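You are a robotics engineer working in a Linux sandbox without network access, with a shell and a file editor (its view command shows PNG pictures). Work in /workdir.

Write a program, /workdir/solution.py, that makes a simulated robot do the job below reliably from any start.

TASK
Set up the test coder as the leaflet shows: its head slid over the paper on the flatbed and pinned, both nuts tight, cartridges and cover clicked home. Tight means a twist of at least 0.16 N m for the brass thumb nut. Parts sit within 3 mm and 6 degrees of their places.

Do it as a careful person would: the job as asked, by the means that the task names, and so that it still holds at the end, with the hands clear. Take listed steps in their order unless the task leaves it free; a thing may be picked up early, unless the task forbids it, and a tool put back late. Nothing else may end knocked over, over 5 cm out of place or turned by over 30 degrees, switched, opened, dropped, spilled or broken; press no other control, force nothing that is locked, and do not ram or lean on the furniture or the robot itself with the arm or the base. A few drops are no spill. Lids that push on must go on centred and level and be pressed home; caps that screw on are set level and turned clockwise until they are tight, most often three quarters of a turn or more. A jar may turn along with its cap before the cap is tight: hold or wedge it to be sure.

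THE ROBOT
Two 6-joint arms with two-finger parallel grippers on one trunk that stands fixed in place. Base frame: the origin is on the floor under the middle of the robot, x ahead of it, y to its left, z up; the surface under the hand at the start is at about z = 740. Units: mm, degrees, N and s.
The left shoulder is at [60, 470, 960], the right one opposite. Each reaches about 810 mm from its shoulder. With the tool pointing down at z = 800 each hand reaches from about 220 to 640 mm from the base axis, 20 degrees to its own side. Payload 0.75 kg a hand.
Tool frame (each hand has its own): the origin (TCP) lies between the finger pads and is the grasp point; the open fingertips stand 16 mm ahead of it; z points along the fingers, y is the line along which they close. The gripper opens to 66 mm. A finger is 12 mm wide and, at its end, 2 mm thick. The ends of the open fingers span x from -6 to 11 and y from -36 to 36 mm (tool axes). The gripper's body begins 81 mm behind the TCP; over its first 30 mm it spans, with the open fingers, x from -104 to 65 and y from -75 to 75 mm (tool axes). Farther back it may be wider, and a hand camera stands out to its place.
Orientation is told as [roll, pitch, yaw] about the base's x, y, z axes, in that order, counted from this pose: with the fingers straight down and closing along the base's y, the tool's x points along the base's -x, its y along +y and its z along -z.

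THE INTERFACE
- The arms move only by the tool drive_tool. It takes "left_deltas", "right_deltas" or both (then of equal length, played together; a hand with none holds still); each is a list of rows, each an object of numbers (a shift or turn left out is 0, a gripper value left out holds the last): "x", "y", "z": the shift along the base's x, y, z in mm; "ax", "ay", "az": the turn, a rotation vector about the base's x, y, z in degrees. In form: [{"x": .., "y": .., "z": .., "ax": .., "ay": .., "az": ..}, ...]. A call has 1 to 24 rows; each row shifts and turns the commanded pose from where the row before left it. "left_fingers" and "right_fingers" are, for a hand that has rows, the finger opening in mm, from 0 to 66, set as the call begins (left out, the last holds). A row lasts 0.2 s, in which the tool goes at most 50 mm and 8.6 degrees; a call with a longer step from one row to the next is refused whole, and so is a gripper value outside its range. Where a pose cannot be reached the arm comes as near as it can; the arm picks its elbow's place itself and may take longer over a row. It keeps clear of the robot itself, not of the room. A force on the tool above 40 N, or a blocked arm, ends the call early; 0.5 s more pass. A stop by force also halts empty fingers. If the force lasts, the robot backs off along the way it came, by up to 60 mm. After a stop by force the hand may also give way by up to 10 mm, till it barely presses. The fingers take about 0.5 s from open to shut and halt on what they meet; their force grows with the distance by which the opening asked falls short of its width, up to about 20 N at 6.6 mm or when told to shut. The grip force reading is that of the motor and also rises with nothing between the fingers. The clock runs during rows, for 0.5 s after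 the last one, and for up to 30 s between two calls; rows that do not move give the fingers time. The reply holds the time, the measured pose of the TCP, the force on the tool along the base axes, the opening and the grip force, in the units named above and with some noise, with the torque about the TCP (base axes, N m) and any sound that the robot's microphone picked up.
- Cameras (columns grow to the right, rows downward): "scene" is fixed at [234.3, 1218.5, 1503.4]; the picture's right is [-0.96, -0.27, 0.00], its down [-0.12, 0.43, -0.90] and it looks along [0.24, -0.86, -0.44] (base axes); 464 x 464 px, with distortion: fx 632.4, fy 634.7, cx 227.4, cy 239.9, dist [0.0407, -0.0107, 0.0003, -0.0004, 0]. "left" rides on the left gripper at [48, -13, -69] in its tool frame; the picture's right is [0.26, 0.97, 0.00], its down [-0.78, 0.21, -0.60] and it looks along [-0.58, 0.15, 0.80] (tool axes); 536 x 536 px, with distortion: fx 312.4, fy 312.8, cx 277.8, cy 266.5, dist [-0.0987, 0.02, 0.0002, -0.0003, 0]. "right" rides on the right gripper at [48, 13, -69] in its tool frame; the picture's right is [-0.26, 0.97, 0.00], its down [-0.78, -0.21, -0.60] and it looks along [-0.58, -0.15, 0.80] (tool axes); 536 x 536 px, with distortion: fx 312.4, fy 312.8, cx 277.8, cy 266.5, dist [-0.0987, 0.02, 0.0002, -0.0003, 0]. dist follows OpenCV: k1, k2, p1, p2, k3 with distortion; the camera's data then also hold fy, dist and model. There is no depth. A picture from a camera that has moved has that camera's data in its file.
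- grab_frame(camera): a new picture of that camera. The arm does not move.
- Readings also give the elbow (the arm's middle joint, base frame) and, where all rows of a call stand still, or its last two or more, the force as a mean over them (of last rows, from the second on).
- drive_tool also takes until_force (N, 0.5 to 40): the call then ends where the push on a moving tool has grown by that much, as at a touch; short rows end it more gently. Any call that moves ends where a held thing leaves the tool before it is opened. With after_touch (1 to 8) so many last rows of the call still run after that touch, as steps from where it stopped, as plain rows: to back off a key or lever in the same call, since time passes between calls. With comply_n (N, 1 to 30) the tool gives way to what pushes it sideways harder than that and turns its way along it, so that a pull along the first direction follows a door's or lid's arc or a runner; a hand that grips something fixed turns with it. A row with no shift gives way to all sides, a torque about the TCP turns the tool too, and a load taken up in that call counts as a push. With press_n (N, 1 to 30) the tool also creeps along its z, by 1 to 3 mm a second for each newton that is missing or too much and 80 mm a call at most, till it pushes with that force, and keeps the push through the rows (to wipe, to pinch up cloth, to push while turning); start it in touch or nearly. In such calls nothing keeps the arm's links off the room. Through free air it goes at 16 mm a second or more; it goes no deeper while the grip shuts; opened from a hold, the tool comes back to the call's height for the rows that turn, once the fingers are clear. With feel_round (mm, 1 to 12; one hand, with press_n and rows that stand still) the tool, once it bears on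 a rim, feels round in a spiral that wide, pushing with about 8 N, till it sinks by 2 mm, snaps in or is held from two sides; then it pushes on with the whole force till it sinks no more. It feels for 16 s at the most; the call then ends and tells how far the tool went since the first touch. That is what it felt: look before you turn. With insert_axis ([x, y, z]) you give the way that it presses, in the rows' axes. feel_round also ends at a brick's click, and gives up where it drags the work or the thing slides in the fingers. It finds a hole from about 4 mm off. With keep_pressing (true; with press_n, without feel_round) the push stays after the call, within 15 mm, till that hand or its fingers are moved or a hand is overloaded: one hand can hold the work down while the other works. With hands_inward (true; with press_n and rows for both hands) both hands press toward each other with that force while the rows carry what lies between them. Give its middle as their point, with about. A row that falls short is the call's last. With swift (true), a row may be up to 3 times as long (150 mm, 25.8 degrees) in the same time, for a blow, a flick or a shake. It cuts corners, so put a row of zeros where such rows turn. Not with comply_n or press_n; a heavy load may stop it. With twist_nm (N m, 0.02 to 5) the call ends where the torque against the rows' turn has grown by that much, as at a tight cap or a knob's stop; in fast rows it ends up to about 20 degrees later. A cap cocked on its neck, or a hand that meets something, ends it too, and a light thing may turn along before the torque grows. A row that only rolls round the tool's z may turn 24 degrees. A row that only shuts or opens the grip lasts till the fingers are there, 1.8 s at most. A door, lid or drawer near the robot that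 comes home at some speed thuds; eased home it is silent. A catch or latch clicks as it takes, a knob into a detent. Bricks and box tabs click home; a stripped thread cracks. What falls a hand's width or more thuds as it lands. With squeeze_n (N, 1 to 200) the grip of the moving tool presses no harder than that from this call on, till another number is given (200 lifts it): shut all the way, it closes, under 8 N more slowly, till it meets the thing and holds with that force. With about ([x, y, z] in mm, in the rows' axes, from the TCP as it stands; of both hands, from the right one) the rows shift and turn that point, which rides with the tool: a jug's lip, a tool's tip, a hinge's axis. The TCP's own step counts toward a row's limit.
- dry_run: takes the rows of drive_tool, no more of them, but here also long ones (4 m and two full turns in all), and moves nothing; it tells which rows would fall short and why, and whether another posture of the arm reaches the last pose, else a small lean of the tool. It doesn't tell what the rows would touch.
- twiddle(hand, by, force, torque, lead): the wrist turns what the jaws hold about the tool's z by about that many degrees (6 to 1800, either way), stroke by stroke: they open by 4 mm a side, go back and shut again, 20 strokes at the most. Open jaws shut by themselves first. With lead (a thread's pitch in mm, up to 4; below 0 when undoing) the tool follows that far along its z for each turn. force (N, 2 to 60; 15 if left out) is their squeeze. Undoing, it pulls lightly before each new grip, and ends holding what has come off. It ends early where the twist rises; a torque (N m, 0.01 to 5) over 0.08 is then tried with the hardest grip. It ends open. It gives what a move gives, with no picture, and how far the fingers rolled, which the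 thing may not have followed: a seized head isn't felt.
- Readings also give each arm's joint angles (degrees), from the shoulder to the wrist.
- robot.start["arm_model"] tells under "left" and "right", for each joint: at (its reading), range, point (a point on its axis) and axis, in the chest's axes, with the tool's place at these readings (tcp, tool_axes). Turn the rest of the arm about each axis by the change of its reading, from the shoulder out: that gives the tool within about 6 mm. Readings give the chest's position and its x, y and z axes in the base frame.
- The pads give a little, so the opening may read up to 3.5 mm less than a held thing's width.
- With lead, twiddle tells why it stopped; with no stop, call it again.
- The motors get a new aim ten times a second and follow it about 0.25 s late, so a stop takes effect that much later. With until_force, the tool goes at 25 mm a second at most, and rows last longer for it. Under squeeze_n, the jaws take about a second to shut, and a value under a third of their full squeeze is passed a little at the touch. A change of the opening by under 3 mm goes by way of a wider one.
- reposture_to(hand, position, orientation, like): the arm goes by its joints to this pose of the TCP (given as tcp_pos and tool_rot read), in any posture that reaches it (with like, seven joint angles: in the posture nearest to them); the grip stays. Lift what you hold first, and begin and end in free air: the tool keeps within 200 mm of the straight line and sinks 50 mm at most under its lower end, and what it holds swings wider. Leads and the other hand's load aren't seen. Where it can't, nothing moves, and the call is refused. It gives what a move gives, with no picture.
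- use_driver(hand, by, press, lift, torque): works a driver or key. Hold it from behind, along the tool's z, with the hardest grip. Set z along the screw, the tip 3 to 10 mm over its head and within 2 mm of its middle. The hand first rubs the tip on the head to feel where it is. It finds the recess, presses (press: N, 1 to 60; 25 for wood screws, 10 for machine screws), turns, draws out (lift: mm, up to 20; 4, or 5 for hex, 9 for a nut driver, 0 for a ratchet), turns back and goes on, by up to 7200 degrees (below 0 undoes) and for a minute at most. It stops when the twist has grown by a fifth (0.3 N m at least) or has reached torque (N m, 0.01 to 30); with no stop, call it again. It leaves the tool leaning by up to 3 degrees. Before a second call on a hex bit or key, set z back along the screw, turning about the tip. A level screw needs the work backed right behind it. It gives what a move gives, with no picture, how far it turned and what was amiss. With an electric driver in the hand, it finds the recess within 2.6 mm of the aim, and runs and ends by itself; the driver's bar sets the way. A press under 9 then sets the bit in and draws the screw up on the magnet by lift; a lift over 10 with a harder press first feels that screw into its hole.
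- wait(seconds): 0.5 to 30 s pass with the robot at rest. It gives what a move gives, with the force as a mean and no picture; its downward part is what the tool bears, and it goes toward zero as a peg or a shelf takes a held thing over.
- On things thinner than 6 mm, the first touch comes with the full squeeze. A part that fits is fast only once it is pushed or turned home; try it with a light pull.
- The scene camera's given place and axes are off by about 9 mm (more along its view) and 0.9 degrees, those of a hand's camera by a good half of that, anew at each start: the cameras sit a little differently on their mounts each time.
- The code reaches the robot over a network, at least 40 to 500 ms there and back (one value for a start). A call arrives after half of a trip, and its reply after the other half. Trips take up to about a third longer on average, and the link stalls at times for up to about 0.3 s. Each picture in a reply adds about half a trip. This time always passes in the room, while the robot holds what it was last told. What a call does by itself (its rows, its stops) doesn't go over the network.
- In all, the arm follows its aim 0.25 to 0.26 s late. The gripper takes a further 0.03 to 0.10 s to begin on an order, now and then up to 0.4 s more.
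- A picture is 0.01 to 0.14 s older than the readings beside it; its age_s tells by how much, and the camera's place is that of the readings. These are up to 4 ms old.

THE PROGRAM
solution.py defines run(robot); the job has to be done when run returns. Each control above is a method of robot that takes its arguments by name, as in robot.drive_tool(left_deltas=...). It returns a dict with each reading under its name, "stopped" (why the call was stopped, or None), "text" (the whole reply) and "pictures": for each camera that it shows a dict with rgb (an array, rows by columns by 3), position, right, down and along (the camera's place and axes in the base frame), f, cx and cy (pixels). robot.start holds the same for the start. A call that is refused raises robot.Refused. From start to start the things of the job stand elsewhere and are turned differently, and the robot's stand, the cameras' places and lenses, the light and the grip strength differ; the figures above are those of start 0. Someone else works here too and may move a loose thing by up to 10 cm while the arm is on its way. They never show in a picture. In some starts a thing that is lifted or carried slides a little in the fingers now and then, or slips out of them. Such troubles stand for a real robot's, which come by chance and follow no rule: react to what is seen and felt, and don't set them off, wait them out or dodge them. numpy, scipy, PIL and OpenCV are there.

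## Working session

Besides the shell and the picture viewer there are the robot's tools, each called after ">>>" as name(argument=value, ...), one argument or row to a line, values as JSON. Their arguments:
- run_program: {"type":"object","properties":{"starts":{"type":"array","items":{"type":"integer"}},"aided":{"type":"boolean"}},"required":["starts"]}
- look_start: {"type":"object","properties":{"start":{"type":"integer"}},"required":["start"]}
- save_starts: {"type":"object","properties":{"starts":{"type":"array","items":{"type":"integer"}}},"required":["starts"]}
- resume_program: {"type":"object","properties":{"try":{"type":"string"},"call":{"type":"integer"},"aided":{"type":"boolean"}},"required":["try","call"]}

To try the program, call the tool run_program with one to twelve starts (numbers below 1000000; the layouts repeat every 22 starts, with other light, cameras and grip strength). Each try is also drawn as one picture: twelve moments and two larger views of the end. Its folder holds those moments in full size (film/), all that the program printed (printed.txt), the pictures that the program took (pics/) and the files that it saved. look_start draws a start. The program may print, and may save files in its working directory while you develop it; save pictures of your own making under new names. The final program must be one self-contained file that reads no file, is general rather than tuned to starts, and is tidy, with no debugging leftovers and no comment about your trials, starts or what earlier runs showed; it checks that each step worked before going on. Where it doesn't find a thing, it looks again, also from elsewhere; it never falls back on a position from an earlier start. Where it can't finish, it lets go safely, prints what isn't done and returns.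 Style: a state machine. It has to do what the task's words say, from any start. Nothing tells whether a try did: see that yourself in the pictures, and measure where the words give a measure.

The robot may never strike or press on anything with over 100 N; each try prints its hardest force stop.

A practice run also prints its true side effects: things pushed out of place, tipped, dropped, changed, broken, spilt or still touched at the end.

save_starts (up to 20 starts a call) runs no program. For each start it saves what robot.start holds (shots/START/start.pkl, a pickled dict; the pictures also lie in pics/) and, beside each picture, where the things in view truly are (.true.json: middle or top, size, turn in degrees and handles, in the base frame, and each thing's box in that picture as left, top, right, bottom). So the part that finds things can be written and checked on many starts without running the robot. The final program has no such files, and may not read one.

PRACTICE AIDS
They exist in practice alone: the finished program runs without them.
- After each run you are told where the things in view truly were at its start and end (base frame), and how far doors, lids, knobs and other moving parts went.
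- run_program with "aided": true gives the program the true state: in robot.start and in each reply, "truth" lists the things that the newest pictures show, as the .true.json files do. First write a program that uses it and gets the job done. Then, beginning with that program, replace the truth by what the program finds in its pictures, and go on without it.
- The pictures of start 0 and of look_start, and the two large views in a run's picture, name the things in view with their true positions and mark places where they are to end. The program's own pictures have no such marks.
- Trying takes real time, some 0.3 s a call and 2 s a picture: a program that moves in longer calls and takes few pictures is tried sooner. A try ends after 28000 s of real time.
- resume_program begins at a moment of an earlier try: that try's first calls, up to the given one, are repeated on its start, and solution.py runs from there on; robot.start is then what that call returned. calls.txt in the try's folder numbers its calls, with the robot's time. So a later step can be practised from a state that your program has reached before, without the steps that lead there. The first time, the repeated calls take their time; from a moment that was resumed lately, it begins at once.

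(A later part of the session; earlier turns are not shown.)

View /tmp/a.png

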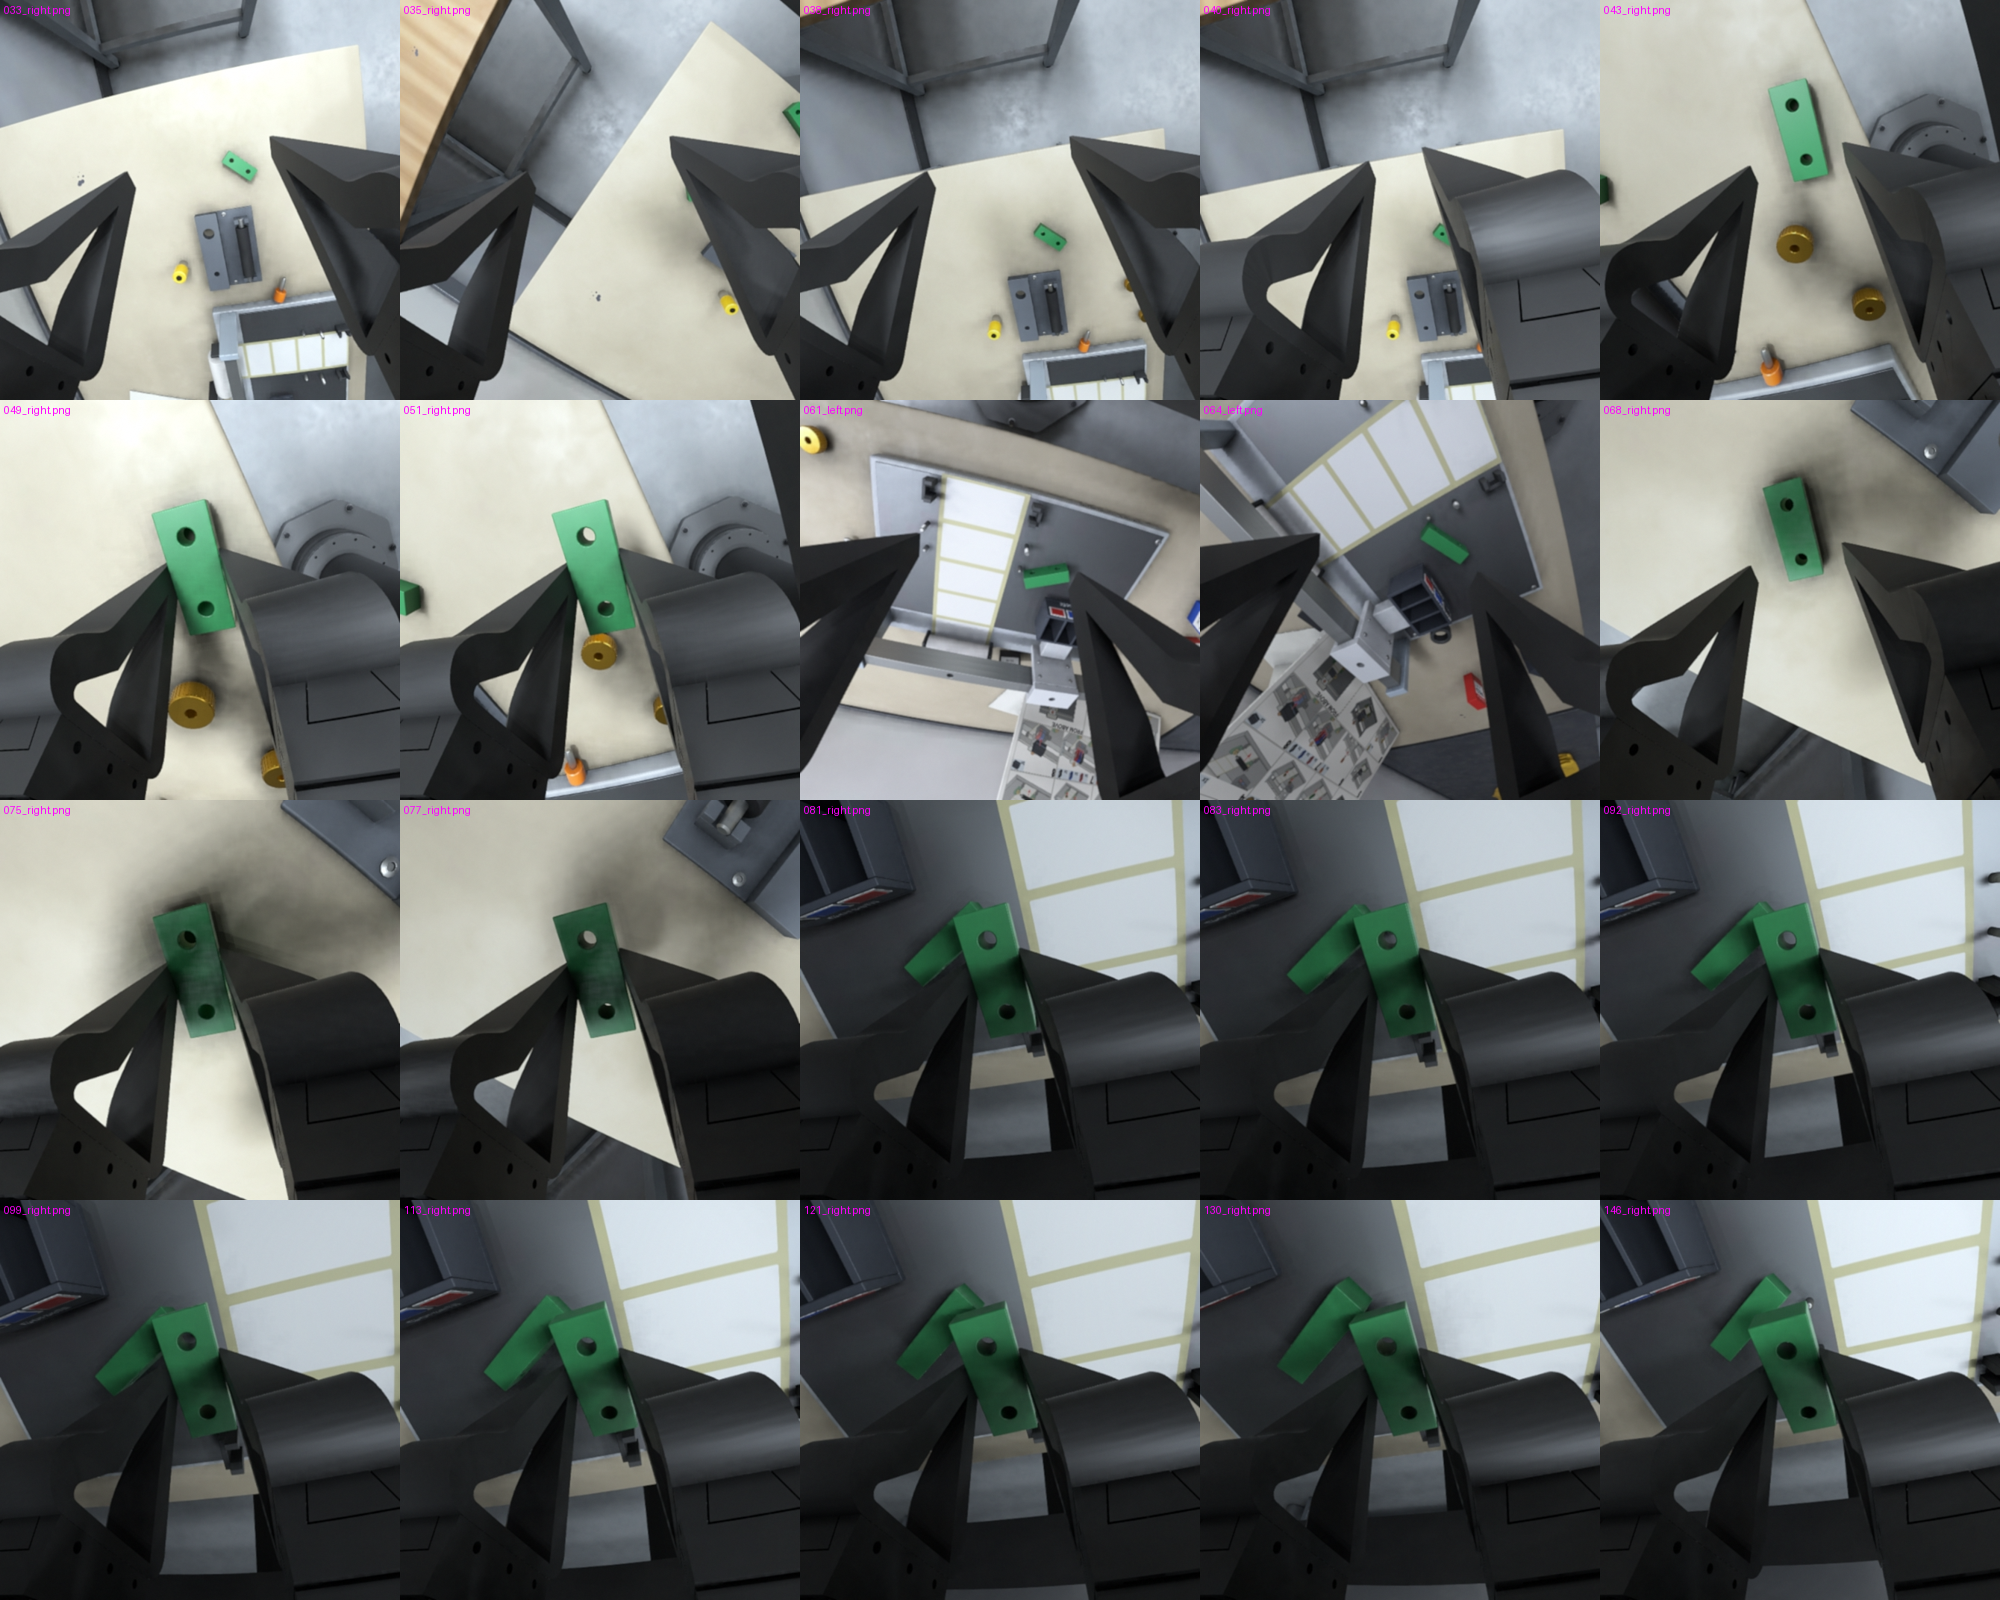

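View /tmp/b.png

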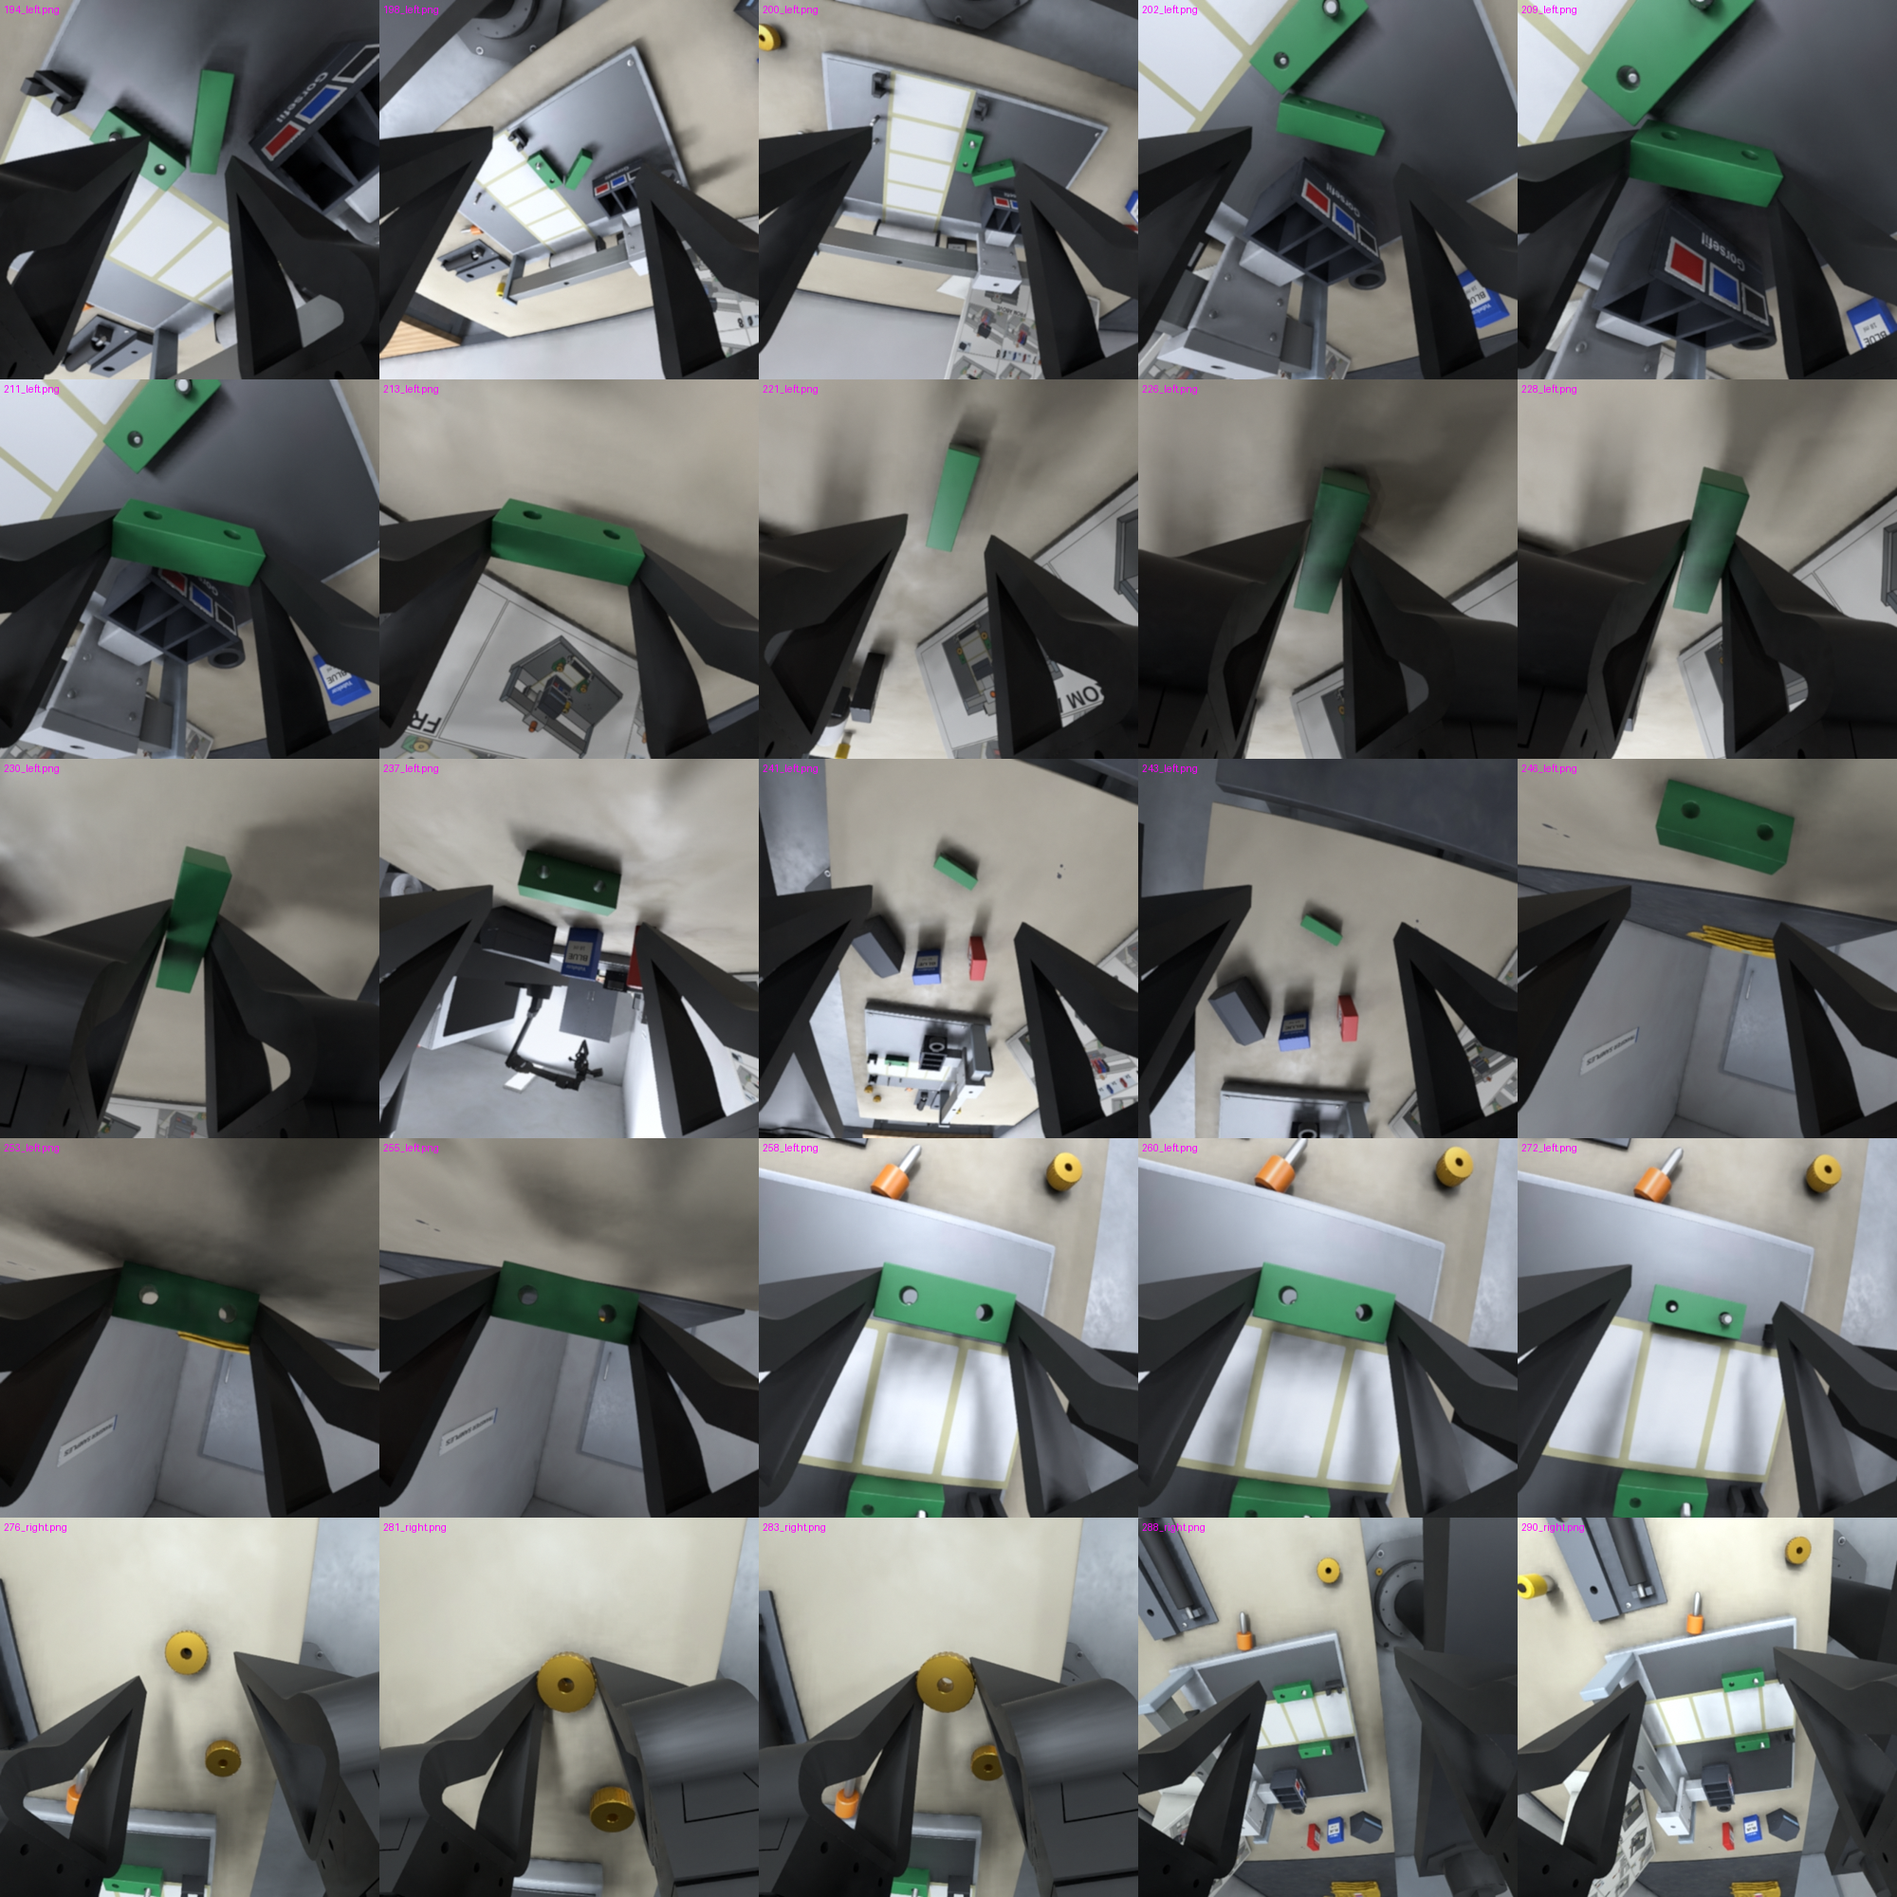

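```bash
cd /workdir; cat src/p10_hand.py
```

```text
from p9_find import *  # local
# ---------------------------------------------------------------------------------------------
# A hand: an arm that looks with its camera and finds its way round things.
# ---------------------------------------------------------------------------------------------

PARKED = np.array([0, -15, 100, 0, 95, 0.0])
TRAVEL_ROOM, TRAVEL_HEIGHT = 20.0, 90.0
SLIDING, PIVOTING = (0.8, 0.3, 0.8, 0.15, 0.15, 0.15), (2.0, 0.3, 2.0, 0.3, 3.0, 0.3)
ASKEW = (2.5, 1.0, 2.5, 4, 4, 4)
SIDESTEPS, HEMMED_IN = unit(grid((-1, 0, 1), (-1, 0, 1), (0.35, 1.2))), 4.5


class Trouble(Exception):
    """A step did not work out; the state machine decides what to do about it."""


class Hand(Arm):
    def __init__(self, robot, name, scene):
        super().__init__(robot, name)
        self.scene = scene
        self.other = None
        self.part, self.grip, self.held_share = None, None, 0.0
        self.is_parked, self.is_hemmed_in = False, False
        self.table_tone = np.zeros(3)
        self.last_view = None

    @property
    def is_calibrated(self):
        return len(self.calibration.sightings) >= 4

    def view_of(self, picture):
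        view = View(picture)
        self.q = solve(view.told @ inverse(MOUNTS[self.name]), self.side)
        view.q, view.opening, view.table_tone = self.q, self.opening, self.table_tone
        self.mask_fingers(view)
        view.pose = self.tool @ self.calibration.mount
        self.last_view = view
        return view

    def mask_fingers(self, view):
        view.blind = grow(view.seen_from(self.calibration.mount).outline_mask(finger_solids(view.opening)), 4)

    def snap(self):
        return self.view_of(self.robot.grab_frame(camera=self.name)["pictures"][self.name])

    def find_own_mount(self, views):
        mount, share = find_mount(views, MOUNTS[self.name])
        if share > 0.4:
            self.calibration.place(mount=mount)
            for view in views:
                self.mask_fingers(view)

    def find_coder(self, view):
        """Finds the coder with no earlier knowledge of its place."""
        view.pose = view.told
        fits = [fit_coder(view, self.scene.coder(), guess, search=True) for guess in flatbed_guesses(view)]
        fit = max(fits, key=lambda each: each.share * min(each.expected, 200))
        if fit.share < 0.55 or fit.expected < 150:
            return False
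        view.pose = inverse(fit.pose) @ view.told
        level = spin(turn_of(inverse(fit.pose))[2])
        self.calibration.place(shifted(level, (view.eye - apply(level, view.told[:3, 3])) * (1, 1, 0) - TABLE_HEIGHT * EZ))
        self.calibration.learn(self.q, view.pose, 4 * fit.covariance)
        return True

    def screens(self, but=None):
        """The solids, other than the coder, that may hide something from this hand's camera."""
        return self.scene.solids(but) + ([] if self.part is None else self.part.shape.at(self.tool).solids)

    def orient(self, view, free=True, with_head=True):
        """Corrects the view's pose, and the hand's, by the coder's edges in it."""
        coder = self.scene.coder() if with_head else self.scene.frame
        others = self.screens() + ([] if with_head else self.scene.placed_head().solids)
        fit = fit_coder(view, coder, np.eye(4), others, search=not self.is_calibrated)
        if fit.share < 0.5 and fit.expected > 100 and self.is_calibrated:
            fit = fit_coder(view, coder, np.eye(4), others, search=True)
        view.share, view.expected = fit.share, fit.expected  # dev
        if fit.share < 0.5 or fit.share * fit.expected < 40:
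            say('   orient failed %.2f %.0f' % (fit.share, fit.expected))  # dev
            return False
        measured, doubt = inverse(fit.pose) @ view.pose, 4 * fit.covariance
        before = self.tool  # dev
        if free:
            self.calibration.learn(self.q, measured, doubt)
        tool = self.calibration.tool(self.q)
        predicted, noise = tool @ self.calibration.mount, Calibration.READING_NOISE * (1 if free else 25)
        view.pose = displaced(predicted, noise @ np.linalg.solve(noise + doubt, difference(measured, predicted)))
        self.trim = difference(view.pose @ inverse(self.calibration.mount), tool)
        say('   orient %.2f %.0f' % (fit.share, fit.expected), difference(self.tool, before))  # dev
        return True

    def fit_held(self, view):
        """Corrects where the held part lies, if it has moved. It can slide between the pads, or pivot."""
        part, pinch, views = self.part, pose(PINCH), [view.seen_from(self.calibration.mount)]
        slip = to_vector(inverse(pinch) @ part.pose @ self.grip.pose @ pinch) * (1, 0, 1, 0, 1, 0)

        def fitted(x, z, pivot, spread):
            guess = pinch @ from_vector(slip + (x, 0, z, 0, pivot, 0)) @ inverse(self.grip.pose @ pinch)
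            return fit_shape(views, part.kind.shape, guess, spread, (8, 5, 3, 2), pinch)

        best = fitted(0, 0, 0, SLIDING)
        view.held_fit = best.pose  # dev
        has_moved = self.held_share > 0 and (np.linalg.norm(apply(best.pose, part.kind.middle) - part.middle) > 1.2
                                             or best.share < self.held_share - 0.15)
        if has_moved or best.share < 0.45:
            slid = likeliest(fitted(x, z, 0, SLIDING) for x in (-4, 0, 4) for z in (-4, 0, 4, 8))
            best = slid if slid.evidence > best.evidence + 0.05 * best.expected + 1 else best
            pivoted = likeliest(fitted(0, z, pivot, PIVOTING) for pivot in (0, 7, -7, 15, -15, 28, -28) for z in (0, 5))
            if (pivoted.evidence > best.evidence + 0.1 * best.expected + 1
                    and np.linalg.norm(difference(pivoted.pose, best.pose)[3:]) > 3.5):
                best = pivoted
        elif self.held_share > 0:
            return
        view.held_fit = best.pose  # dev
        say('   held', 'MOVED' * bool(has_moved), '%.2f %.0f' % (best.share, best.expected), to_vector(inverse(pinch) @ view.held_fit @ self.grip.pose @ pinch), 'foot', view.held_fit[:3, 3] - part.pose[:3, 3])  # dev
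        if best.share > 0.45:
            part.pose, self.held_share = best.pose, best.share

    def fit_held_askew(self, view):
        """Finds how far a roughly taken part has turned toward lying flat on the pads."""
        part, pinch, views = self.part, pose(PINCH), [view.seen_from(self.calibration.mount)]
        taken = inverse(self.grip.pose)
        axis = max((sign * taken[:3, :3] @ T[:3, :3] @ axis for T in part.kind.twins for _, axis, _, _ in part.kind.grips
                    for sign in (1, -1)), key=lambda each: each[1])
        guesses = [pinch @ spin(pivot, EY) @ pose(R=turn(share * turn_of(turn_onto(axis, EY)))) @ inverse(pinch) @ taken
                   for share in (0.6, 0, 1) for pivot in (0, 9, -9)]
        best = likeliest(fit_shape(views, part.kind.shape, guess, ASKEW, (12, 8, 5, 3, 2), pinch)
                         for guess in guesses + [part.pose])
        part.pose = best.pose if best.share > 0.5 else guesses[0]
        view.held_fit = part.pose  # dev
        say('   askew %.2f %.0f' % (best.share, best.expected), to_vector(inverse(pinch) @ best.pose @ self.grip.pose @ pinch), 'flat would be', turn_of(turn_onto(axis, EY)))  # dev

    def look(self, free=True, with_head=True):
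        view = self.snap()
        if self.part is not None and free:
            (self.fit_held_askew if self.grip.is_rough else self.fit_held)(view)
        if self.calibration.sightings:
            self.orient(view, free, with_head)
        else:
            self.find_coder(view)
        return view

    def misses(self, view, part):
        """Tells whether the view shows that a part is not where it should be; if it is there, corrects its pose."""
        solids = in_the_way([view], part.middle, part.kind.radius, self.scene.coder().solids + self.screens(part))
        fit = fit_part([view], part.kind, part.pose, solids, (10, 6, 4, 3, 2))
        turned = fit if part.is_lodged else right_way_round([view], part.kind, fit, solids)
        fit = turned if turned.likeness > 0.5 else fit
        say('   sees', part.kind.name, '%.2f %.2f %.0f' % (fit.likeness, fit.share, fit.expected), difference(fit.pose, part.pose))  # dev
        view.target = (part.kind.name, fit.pose)  # dev
        is_cut_off = not view.shows(view.project(apply(part.pose, part.kind.insides[0]))).mean() > 0.5
        if fit.likeness > 0.5 or is_cut_off and fit.share > 0.62 and fit.expected > 25:
            part.pose = fit.pose
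            return False
        return not is_cut_off or fit.expected > 25

    def load(self):
        return None if self.part is None else apply(self.part.pose, self.part.kind.skin)

    def route(self, goal, opening):
        """The postures to swing through on a free way to the goal, or None."""
        obstacles, load = self.scene.obstacles(), self.load()
        ends = np.array([self.q, goal])
        end_rooms = np.minimum(obstacles.room(self, ends, opening, load), TRAVEL_ROOM)
        end_places = self.calibration.tool(ends)[:, :3, 3]
        height = TRAVEL_HEIGHT + (0 if self.part is None else self.part.kind.radius)

        def is_free(a, b, widening):
            q = np.linspace(a, b, int(np.abs((b - a) * (1, 1, 1, 0.5, 0.5, 0.3)).max() / 2) + 2)
            places = self.calibration.tool(q)[:, :3, 3]
            off = np.linalg.norm(places[:, None] - end_places, axis=2)
            if (places[:, 2] < np.minimum(end_places[:, 2] - 10 + 3 * widening * off, height).min(1)).any():
                return False
            needed = np.minimum(end_rooms - 3 + widening * off, TRAVEL_ROOM).min(1)
            return (obstacles.room(self, q, opening, load) > needed).all()

        def stops(q, widening):
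            lifted = [q - (0, lift, 0, 0, 0, 0) for lift in (5, 12, 24)]
            lifted += list(self.calibration.joints(np.array([raised(self.calibration.tool(q), up) for up in (30, 65, 110)])))
            drawn_in = [q + (0, -lift, bend, 0, 0, 0) for lift, bend in ((14, 16), (30, 32))] + [np.r_[q[0], PARKED[1:]]]
            return [q] + [p for p in lifted + drawn_in
                          if np.isfinite(p).all() and p[4] < JOINT_HIGH[4] and is_free(q, p, widening)]

        def length(way):
            steps = np.abs(np.diff(way, axis=0))
            return steps.max(1).sum() + 0.1 * steps.sum()

        for widening in (0.15, 0.05):
            pairs = itertools.product(stops(self.q, widening), stops(goal, widening))
            for way in sorted(([self.q, a, b, goal] for a, b in pairs), key=length):
                if is_free(way[1], way[2], widening):
                    return [b for a, b in zip(way, way[1:]) if np.abs(b - a).max() > 1e-6]
        return None

    def travel(self, goal, opening=None):
        """Goes to a posture round whatever is in the way, with the other hand parked."""
        if not np.isfinite(goal).all():
            raise Trouble("out of the " + self.name + " hand's reach")
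        self.other.park()
        self.is_parked = False
        self.trim = np.zeros(6)
        way = self.route(goal, max(self.opening, opening or 0)) if self.scene.is_found else [goal]
        if way is None:
            raise Trouble("no free way for the " + self.name + " hand")
        if way and not self.swing(way, 1.0 if self.part is None else 0.7, opening):
            raise Trouble("the " + self.name + " hand was stopped on its way")

    def park(self):
        if not self.is_parked:
            was, self.other.is_parked = self.other.is_parked, True
            try:
                self.travel(PARKED)
            finally:
                self.other.is_parked = was
            self.is_parked = True

    def rooms_after(self, shifts):
        """The spare room round the arm and its load after each of the shifts; little where it cannot go."""
        q = np.array([self.joints(shifted(self.tool, shift)) for shift in shifts.reshape(-1, 3)])
        reached = np.isfinite(q).all(1)
        room = np.full(len(q), -5.0)
        if reached.any():
            room[reached] = self.scene.obstacles().room(self, q[reached], self.opening, self.load())
        return room.reshape(shifts.shape[:-1])

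    def body_gaps_after(self, shifts):
        """How near the gripper's body and its camera come to anything after each of the shifts."""
        points, _, needs = hand_points(self.name, FINE)
        return self.scene.obstacles().gaps(apply(self.tool, points[needs == BODY_ROOM]) + shifts[..., None, :]).min(-1)

    def withdraw(self, distance=HOVER):
        """Goes up or back, whichever leaves more room."""
        ways = distance * unit([EZ - back * self.tool[:3, 2] for back in (0, 0.4, 1, 2.5, 20)])
        room = self.rooms_after(np.multiply.outer((0.25, 0.5, 0.75, 1), ways))
        self.leave(ways[np.argmax(np.minimum(room, 4).sum(0) - 0.2 * np.arange(len(ways)))])

    def leave(self, way):
        """Goes out along a way; a hand that may hook on something first works itself free."""
        for _ in range(2):
            if self.is_hemmed_in:
                self.work_free(way)
            self.glide(shifted(self.tool, way), 10.0, free=False, rest=0)
            self.is_hemmed_in = bool(self.reply["stopped"])
            if not self.is_hemmed_in:
                return

    def edges(self, way):
        """Goes a short way slowly and tells whether it was free."""
        start = self.tool
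        self.glide(shifted(start, way), 2.5, free=False)
        say('  EDGE', way, self.miss(start, -90 * EZ), self.miss(start), self.force)  # dev
        return self.miss(start, -90 * EZ) @ way > 0.4 * way @ way

    def sidestep_merits(self, way):
        """How much room each short sidestep gives the gripper's body, and leaves on the way out from there."""
        steps = np.multiply.outer((4, 10), SIDESTEPS)
        stops = np.vstack([steps, steps[1] + np.multiply.outer((0.3, 0.7), way)[:, None]])
        q = np.array([self.joints(shifted(self.tool, step)) for step in steps[1]])
        merits = np.minimum(self.body_gaps_after(stops), 10).sum(0) + 2 * np.minimum(self.rooms_after(stops), 1).sum(0)
        return np.where(within_range(q), merits - strain(q), -np.inf)

    def work_free(self, way):
        """Edges aside until the way out proves free. A sidestep that did not help is not taken again."""
        doubts = np.zeros(len(SIDESTEPS))
        for _ in range(5):
            sidestep = SIDESTEPS[np.argmax(self.sidestep_merits(way) - doubts)]
            is_free = self.edges(10 * sidestep)
            if self.edges(14 * unit(way)):
                self.is_hemmed_in = False
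                return
            doubts += (4 if is_free else 15) * np.maximum(0, SIDESTEPS @ sidestep) ** 6
        raise Trouble("the " + self.name + " hand is caught")

    def outlooks(self, height):
        """Postures from which the camera looks down on this hand's part of the table."""
        placings = grid((280, 380, 480), np.arange(-100, 600, 130), np.arange(-90, 91, 45), (0, 22))
        tools = [pose((x, -self.side * y, TABLE_HEIGHT + height), turn(heading * EZ) @ turn(tilt * EY) @ FINGERS_DOWN)
                 for x, y, heading, tilt in placings]
        q = solve(np.array(tools), self.side)
        q = q[within_range(q)]
        q = q[strain(q) < 1]
        return q[self.scene.obstacles().room(self, q, OPEN) > TRAVEL_ROOM] if self.scene.is_found else q

    def sights(self, postures, points):
        """How well each of the points would show from each posture, from 0 to 1."""
        solids = self.scene.coder().solids + self.scene.solids()
        merits = np.zeros((len(postures), len(points)))
        for merit, camera in zip(merits, self.calibration.tool(postures) @ self.calibration.mount):
            view = self.last_view.seen_from(camera)
            index = np.flatnonzero(view.shows(view.project(points), 25))
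            index = index[~hidden(view.eye, points[index], solids)]
            merit[index] = np.minimum(1, 420 / np.linalg.norm(points[index] - view.eye, axis=1)) ** 3
        return merits

    def look_round(self, points, need, height=300):
        """Yields views from ever new postures, each showing most of what still needs to be seen."""
        postures = self.outlooks(height)
        marks = self.scene.coder().edges[::25, Shape.PLACE] + 3 * EZ
        merits = self.sights(postures, np.vstack([points, marks]))
        merits, anchors = merits[:, :len(points)], 0.15 + np.minimum(merits[:, len(points):].mean(1) / 0.35, 1)
        fresh = np.ones(len(postures))
        while fresh.any():
            gains = fresh * np.minimum(merits, need).sum(1) / (1 + np.abs(postures - self.q).max(1) / 200)
            k = np.argmax(gains * (1 if self.is_calibrated else anchors ** 2))
            if gains[k] < 0.004 * len(points) and self.is_calibrated:
                return
            fresh[k] = 0
            self.travel(postures[k], OPEN)
            view = self.look()
            need[:] = np.maximum(0, need - self.sights(self.q[None], points)[0])
            yield view
```

```bash
cd /workdir; cat src/p11_handling.py
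```

```text
from p10_hand import *  # local
# ---------------------------------------------------------------------------------------------
# Taking, setting down and fitting parts.
# ---------------------------------------------------------------------------------------------


DRAG, SLANT, SLANT_REACH = 80.0, 4.5, 2.3
STROKE, SEATING_TWIST, HELD_PULL = 300.0, 0.1, 8.0
NUT_TWISTS = (0.27, 0.25, 0.23, 0.21)  # readings to reach, try by try; the wrist's friction adds 0.05 to the twist
DIAGONALS = unit([(0.8, 1, 0), (-0.8, -1, 0), (-0.8, 1, 0), (0.8, -1, 0)])
SPIRAL = np.array([turn(52 * k * EZ)[:, 0] * (0.6 + 0.16 * k) * (k < 17) for k in range(1, 18)])


class Missing(Trouble):
    """A part is not where it was thought to be."""

    def __init__(self, part, place, complaint="is not where it was"):
        super().__init__("the " + part.kind.name + " " + complaint)
        self.part, self.place = part, place


class Handler(Hand):
    def __init__(self, robot, name, scene):
        super().__init__(robot, name, scene)
        self.width = 0.0

    def grasp(self):
        return Grasp(inverse(self.part.pose), self.width, is_rough=self.grip.is_rough)

    def send(self, *rows, **options):
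        """Plays the rows, and then makes sure that a held part is still between the fingers."""
        is_played = super().send(*rows, **options)
        if self.part is not None and self.opening < max(self.width - 7, self.width / 3):
            part, self.part = self.part, None
            raise Missing(part, apply(self.tool, part.middle))
        return is_played

    def room_at(self, tool, opening, part):
        q = self.joints(tool)
        return self.scene.obstacles(part).room(self, q[None], opening, None, FINE)[0] if np.isfinite(q).all() else -np.inf

    def line_up(self, part, move):
        """Goes over a part and looks at it. Gives the corrected grasp pose, or None if the move no longer fits."""
        before = part.pose
        self.travel(self.joints(shifted(move.tool, move.way)), move.opening)
        if self.misses(self.look(), part):
            raise Missing(part, part.middle)
        goal = part.pose @ inverse(before) @ move.tool
        needed = min(0.5, self.room_at(move.tool, move.opening, part) - 0.7)
        is_near = (np.linalg.norm(apply(goal, PINCH) - apply(move.tool, PINCH)) < 7
                   and angle_between(goal[:3, 1], move.tool[:3, 1]) < 12)
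        return goal if is_near and self.room_at(goal, move.opening, part) > needed else None

    def take_hold(self, part, move, goal):
        """Comes down round a part and shuts the fingers on it."""
        is_tight = min(self.room_at(goal, move.opening, part), (move.opening - move.grasp.width) / 4) < 2.6
        self.glide(shifted(goal, 0.3 * move.way))
        self.glide(shifted(goal, (0.17 if is_tight else 0.1) * move.way), 5.0)
        if is_tight:
            self.glide(shifted(goal, 0.07 * move.way), 2.0)
        self.glide(goal, 3.0, free=False)
        say('  pick miss3', self.miss(goal), 'tight' * bool(is_tight), self.force)  # dev
        for tolerance in (1.0, 1.8, 1.8):
            if self.miss(goal)[2] > tolerance:
                self.glide(goal, 2.0, free=self.miss(goal)[2] > 1.8)
                say('  pick miss4', self.miss(goal), self.force)  # dev
        off = (inverse(goal) @ self.tool @ np.r_[PINCH, 1])[:3] - PINCH
        self.set_fingers(0)
        say('  body gap %.1f' % self.body_gaps_after(np.zeros(3)))  # dev
        self.is_hemmed_in = move.grasp.is_rough and self.body_gaps_after(np.zeros(3)) < HEMMED_IN
        width, gripped = move.grasp.width, self.opening
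        say('  shut', round(self.opening, 1), 'of', width)  # dev
        if not width - 6 < gripped < width + (12 if move.grasp.is_rough else 4):
            self.set_fingers(move.opening)
            self.leave(move.way)
            if gripped < 2:
                raise Missing(part, part.middle)
            raise Trouble("the " + part.kind.name + " did not come squarely between the fingers")
        self.part, self.grip, self.width, self.held_share, part.holder = part, move.grasp, width, 0.0, self
        part.pose = shifted(inverse(move.grasp.pose), -off * (1, 0, 1))

    def lift(self, move):
        """Lifts the gripped part and sees how it lies between the fingers."""
        if not move.grasp.is_rough:
            self.fit_held(self.snap())
        if move.grasp.is_rough or self.part.is_lodged:
            self.leave(HOVER * EZ if self.part.is_lodged else move.way)
        else:
            self.withdraw()
        self.part.is_lodged = False
        self.look()

    def drag(self, move):
        """Draws the gripped part low along the rail toward the hand's side and lets go. Tells whether that way is free."""
        height, way = self.tool[2, 3], -self.side * DRAG * EY
        self.work_free(move.way)
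        if self.rooms_after(np.outer(np.linspace(0.2, 1, 5), way)).min() < 0:
            return False
        self.glide(shifted(self.tool, way), 4.0)
        self.touch_down(raised(self.tool, height + 1 - self.tool[2, 3]))
        say('  DRAGGED', self.offset(move.place), self.force)  # dev
        self.let_go(shifted(move.place, self.offset(move.place) * (1, 1, 0)))
        self.withdraw()
        return True

    def over(self, place, height):
        """The tool pose that holds the part this far above a place."""
        return raised(place, height) @ inverse(self.part.pose)

    def offset(self, place):
        """Where the held part's foot is, from a place."""
        return (self.tool @ self.part.pose)[:3, 3] - place[:3, 3]

    def touch_down(self, goal):
        """Lowers the held part to a tool pose, and goes on where the joints stick short of it."""
        for _ in range(3):
            self.glide(goal, 2.5, free=False)
            if self.is_blocked or self.tool[2, 3] < goal[2, 3] + 3:
                return

    def let_go(self, T):
        part, self.part = self.part, None
        part.pose, part.holder = T, None
        self.set_fingers(max(self.opening, self.width) + LET_GO)

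    def set_down(self, move):
        self.travel(self.joints(self.over(move.place, 30)))
        self.look()
        self.glide(self.over(move.place, 6))
        self.touch_down(self.over(move.place, -1))
        say('  set down', self.offset(move.place))  # dev
        spot = (self.tool @ self.part.pose @ np.r_[self.part.kind.middle, 1])[:3]
        rest = self.part.kind.resting(move.place[:3, :3])
        self.let_go(shifted(rest, (*spot[:2], ground(apply(move.place, self.part.kind.middle)))))
        self.withdraw()

    def height(self, place):
        return self.offset(place)[2]

    def bear_down(self, depth, force, sideways=np.zeros((1, 3))):
        """Lowers the held part, then keeps that force on it while it goes along the sideways shifts."""
        down = np.outer((0.4, 0.8, 1, 1), depth * -EZ if np.isscalar(depth) else depth)
        forces = force * np.r_[0, 0, 0.5, np.ones(1 + len(sideways))]
        self.rub(self.part.pose[:3, 3], np.vstack([down, down[-1] + sideways]), forces)

    def come_down(self, place, lead):
        """Brings the held part to just above where it would touch, with a last look on the way."""
        self.glide(self.over(place, lead + 10), 5.0)
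        self.look()
        self.glide(self.over(place, lead + 5.5), 4.0)
        self.glide(self.over(place, lead + 3), 3.0)

    def enter(self, place, lead, way=None):
        """Feels for the opening with the held part and tells whether its foot went in.

        It goes round in a spiral, or it leans one way and slides that way until its lower edge catches.
        """
        start = place if way is None else displaced(place, np.r_[-SLANT_REACH * way, SLANT * np.cross(EZ, way)])
        self.come_down(start, lead)
        miss = self.offset(start) - lead * EZ  # dev
        self.bear_down((lead - 0.7) * EZ - self.offset(start), 3.0,
                       SPIRAL if way is None else np.outer(np.linspace(0.8, 2 * SLANT_REACH + 1.5, 7), way))
        say('  TRY', self.part.kind.name, way, 'miss', miss, 'slid', self.offset(place) - lead * EZ, self.force[2])  # dev
        for _ in range(3):
            if self.is_blocked or self.height(place) < lead - 4.5:
                break
            self.bear_down(self.offset(place) * (-0.5, -0.5, 0) - 2.5 * EZ, 2.5)
            say('    pushed', self.offset(place) - lead * EZ, self.force[2])  # dev
        return self.height(place) < lead - (4.5 if self.is_blocked else 3.0)

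    def lift_off(self, place, height):
        self.glide(raised(self.tool, height - self.height(place)), 5.0, free=False)

    def press_home(self, place, clicks):
        """Presses the entered part down to its place and tells whether it got there."""
        if self.height(place) > 7:
            self.glide(self.over(place, 3), 3.0, free=False)
        for attempt, force in enumerate((6, 10, 14, 18, 22) if clicks else (4, 5, 7, 9, 12)):
            is_high = self.height(place) > (5 if clicks or attempt == 0 else 0)
            self.bear_down(np.clip(self.height(place) + 0.5, 0, 4), force, SPIRAL if is_high else np.zeros((1, 3)))
            say('  PRESS', force, self.offset(place), self.force[2], self.has_clicked)  # dev
            if self.has_clicked if clicks else self.height(place) < 1.2 and self.is_blocked:
                return True
        return False

    def fit(self, seat, place):
        """Puts the held part into its seat and lets go of it; a nut is only started on its thread."""
        self.travel(self.joints(self.over(place, seat.lead + 15)))
        self.look()
        self.has_clicked = False
        for way in (None, *DIAGONALS[:2], None, *DIAGONALS[2:], None):
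            if (self.start_thread(place, seat.lead) if seat.kind is NUT
                    else self.enter(place, seat.lead, way) and self.press_home(place, seat.clicks)):
                self.part.seat = seat
                self.ease()
                self.let_go(place)
                return
            self.lift_off(place, seat.lead + 15)
        raise Trouble("the " + seat.name + " does not go in")

    def unwind(self):
        """Rolls the wrist back to where a stroke begins."""
        self.roll(-STROKE / 2 - self.side * self.q[5])

    def start_thread(self, place, lead):
        """Sets the nut on its stud, turns it and tells whether the thread holds against a light pull."""
        self.unwind()
        place = place @ spin(turn_of(inverse(place) @ self.tool @ self.part.pose)[2])
        self.come_down(place, lead)
        self.bear_down((lead - 0.7) * EZ - self.offset(place), 3.0, 0.7 * SPIRAL)
        for _ in range(4):
            if self.is_blocked or self.height(place) < 0:
                break
            self.bear_down(1.2, 3.0)
        say('  NUT on', self.offset(place), self.force)  # dev
        if self.height(place) > lead + 4:
            return False
        self.roll(STROKE)
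        height = self.height(place)
        say('  NUT turned', self.offset(place), self.force)  # dev
        self.glide(raised(self.tool, 6), 2.0, free=False)
        say('  NUT pulled', self.offset(place), self.force)  # dev
        return self.height(place) < height + 2 or self.force[2] < -HELD_PULL

    def come_round(self, place, height):
        """Brings the open fingers round a nut with the wrist rolled back, their tips this high over its foot."""
        def goal(above):
            upright = turn_onto(self.tool[:3, 2], -EZ) @ self.tool[:3, :3]
            return pose(place[:3, 3] + (TIP[2] + height + above) * EZ, upright)

        self.set_fingers(self.width + 16)
        self.glide(goal(12), 5.0, rest=0)
        self.unwind()
        self.look()
        self.glide(goal(4), 4.0)
        self.glide(goal(0), 3.0)
        say('  regrip', self.miss(goal(0), PINCH * EZ), self.force)  # dev
        if not self.settle(goal(0), 1.3, PINCH * EZ):
            raise Trouble("the hand does not come round the nut")

    def nip_up(self):
        """Turns a seated nut on in small steps. Gives the twist that was reached twice."""
        start, twists = apply(self.tool, TIP), [0.0]
        for _ in range(12):
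            self.roll(3)
            twists = sorted(twists + [self.twist])
            if twists[-2] > NUT_TWISTS[0] or np.linalg.norm(apply(self.tool, TIP) - start) > 4:
                break
        say('  NIP', np.round(100 * np.array(twists)), apply(self.tool, TIP) - start)  # dev
        return twists[-2]

    def tighten(self, nut):
        """Turns a started nut stroke by stroke until it is seated, and then until it withstands the twist."""
        turned, tries = STROKE, 0
        for _ in range(16):
            self.come_round(nut.pose, max(7.5, 12 - turned / 360))
            self.set_fingers(0)
            if abs(self.opening - self.width) > 6:
                raise Missing(nut, nut.middle, "is not between the fingers")
            before = self.q[5]
            is_free = self.roll(STROKE, ROW_ROLL if turned < 1700 else 12.0, twist_nm=SEATING_TWIST)
            turned += abs(self.q[5] - before)
            say('  STROKE', round(turned), apply(self.tool, TIP[2] * EZ) - nut.pose[:3, 3], 'twist %.2f' % self.twist, round(self.opening, 1), str(self.reply['stopped'])[:60])  # dev
            is_seated = not is_free and self.opening > self.width - 6
            if is_seated and self.nip_up() > NUT_TWISTS[min(tries, len(NUT_TWISTS) - 1)]:
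                self.set_fingers(self.width + 16)
                self.withdraw()
                return
            tries += is_seated
        raise Trouble("the nut does not come tight")

    def check_seated(self, part):
        """Looks whether a part that was let go lies home; if it is stuck higher, it counts as loose again."""
        seat, views = part.seat, []
        for _ in range(2):
            self.withdraw()
            views.append(self.look())
            fit, excess = fit_seated(views, seat, part.pose, self.scene.coder().solids + self.screens(part))
            say('  SEATED %.2f %.0f excess %.1f' % (fit.share, fit.expected, excess))  # dev
            if fit.share > 0.55 and excess < 2.3:
                return
        if fit.share < 0.35 and fit.expected > 40:
            raise Missing(part, part.middle)
        if excess > 2.3:
            part.pose, part.seat, part.is_lodged = fit.pose, None, True
            raise Trouble("the " + seat.name + " is not home")

    def rake(self, part, move):
        """Lowers the upright roller behind a part and draws that along."""
        self.travel(self.joints(self.over(move.place, RAKE_HOVER)))
        self.look()
        for height, pace in ((RAKE_HOVER, 5.0), (15, 8.0), (0, 3.0), (0, 3.0)):
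            self.glide(self.over(move.place, height), pace)
        say('  RAKE at', self.miss(self.over(move.place, 0), apply(self.part.pose, RAKE_TIP)), self.force)  # dev
        part.pose = shifted(part.pose, (RAKE_STROKE - 2 * RAKE_GAP) * move.way)
        for share in (0.12, 0.3, 0.5, 0.75, 1, 0.8):
            self.glide(self.over(shifted(move.place, share * RAKE_STROKE * move.way), 0), 2.0)
            say('  RAKED', self.miss(self.over(move.place, 0), apply(self.part.pose, RAKE_TIP)), self.force)  # dev
        self.leave(RAKE_HOVER * EZ)

    def measure_head(self, view):
        """Finds how far along its rail the head stands."""
        scene = self.scene
        fit = fit_shape([view], scene.head, pose((0, scene.head_y, 0)), (0.3, 10, 0.3, 0.1, 0.1, 0.1), (16, 10, 6, 4, 3, 2),
                        pose((HOLDER_X, scene.head_y, HOLDER_TOP)), scene.frame.solids + self.screens())
        say('   head %.2f %.0f' % (fit.share, fit.expected), to_vector(fit.pose))  # dev
        if fit.share > 0.5 and fit.expected > 30:
            scene.head_y = fit.pose[1, 3]
        return fit.share > 0.5 and fit.expected > 30

    def slide_head(self, move, target):
        """Grips the head and slides it along its rail."""
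        scene, start = self.scene, self.scene.head_y
        self.travel(self.joints(shifted(move.tool, move.way)), move.opening)
        self.measure_head(self.look())
        goal = shifted(move.tool, (scene.head_y - start) * EY)
        self.glide(shifted(goal, 0.2 * move.way))
        self.glide(goal, 4.0, free=False)
        self.set_fingers(0)
        say('  shut', round(self.opening, 1), 'of', move.grasp.width, self.miss(goal))  # dev
        gripped_at, lead = self.tool[1, 3] - scene.head_y, 0.0
        for _ in range(6):
            way = target - scene.head_y
            if abs(way) < 0.5:
                break
            self.glide(shifted(goal, (target - start + lead * np.sign(way)) * EY), 8.0 if abs(way) > 8 else 1.0, free=False)
            scene.head_y = self.tool[1, 3] - gripped_at
            lead += (target - scene.head_y) * np.sign(way)
            say('  slid', round(scene.head_y, 2), 'lead', round(lead, 1), self.force, self.reply.get('sound'), self.reply['stopped'])  # dev
        self.set_fingers(move.opening)
        self.withdraw()
        self.measure_head(self.look(with_head=False))
```

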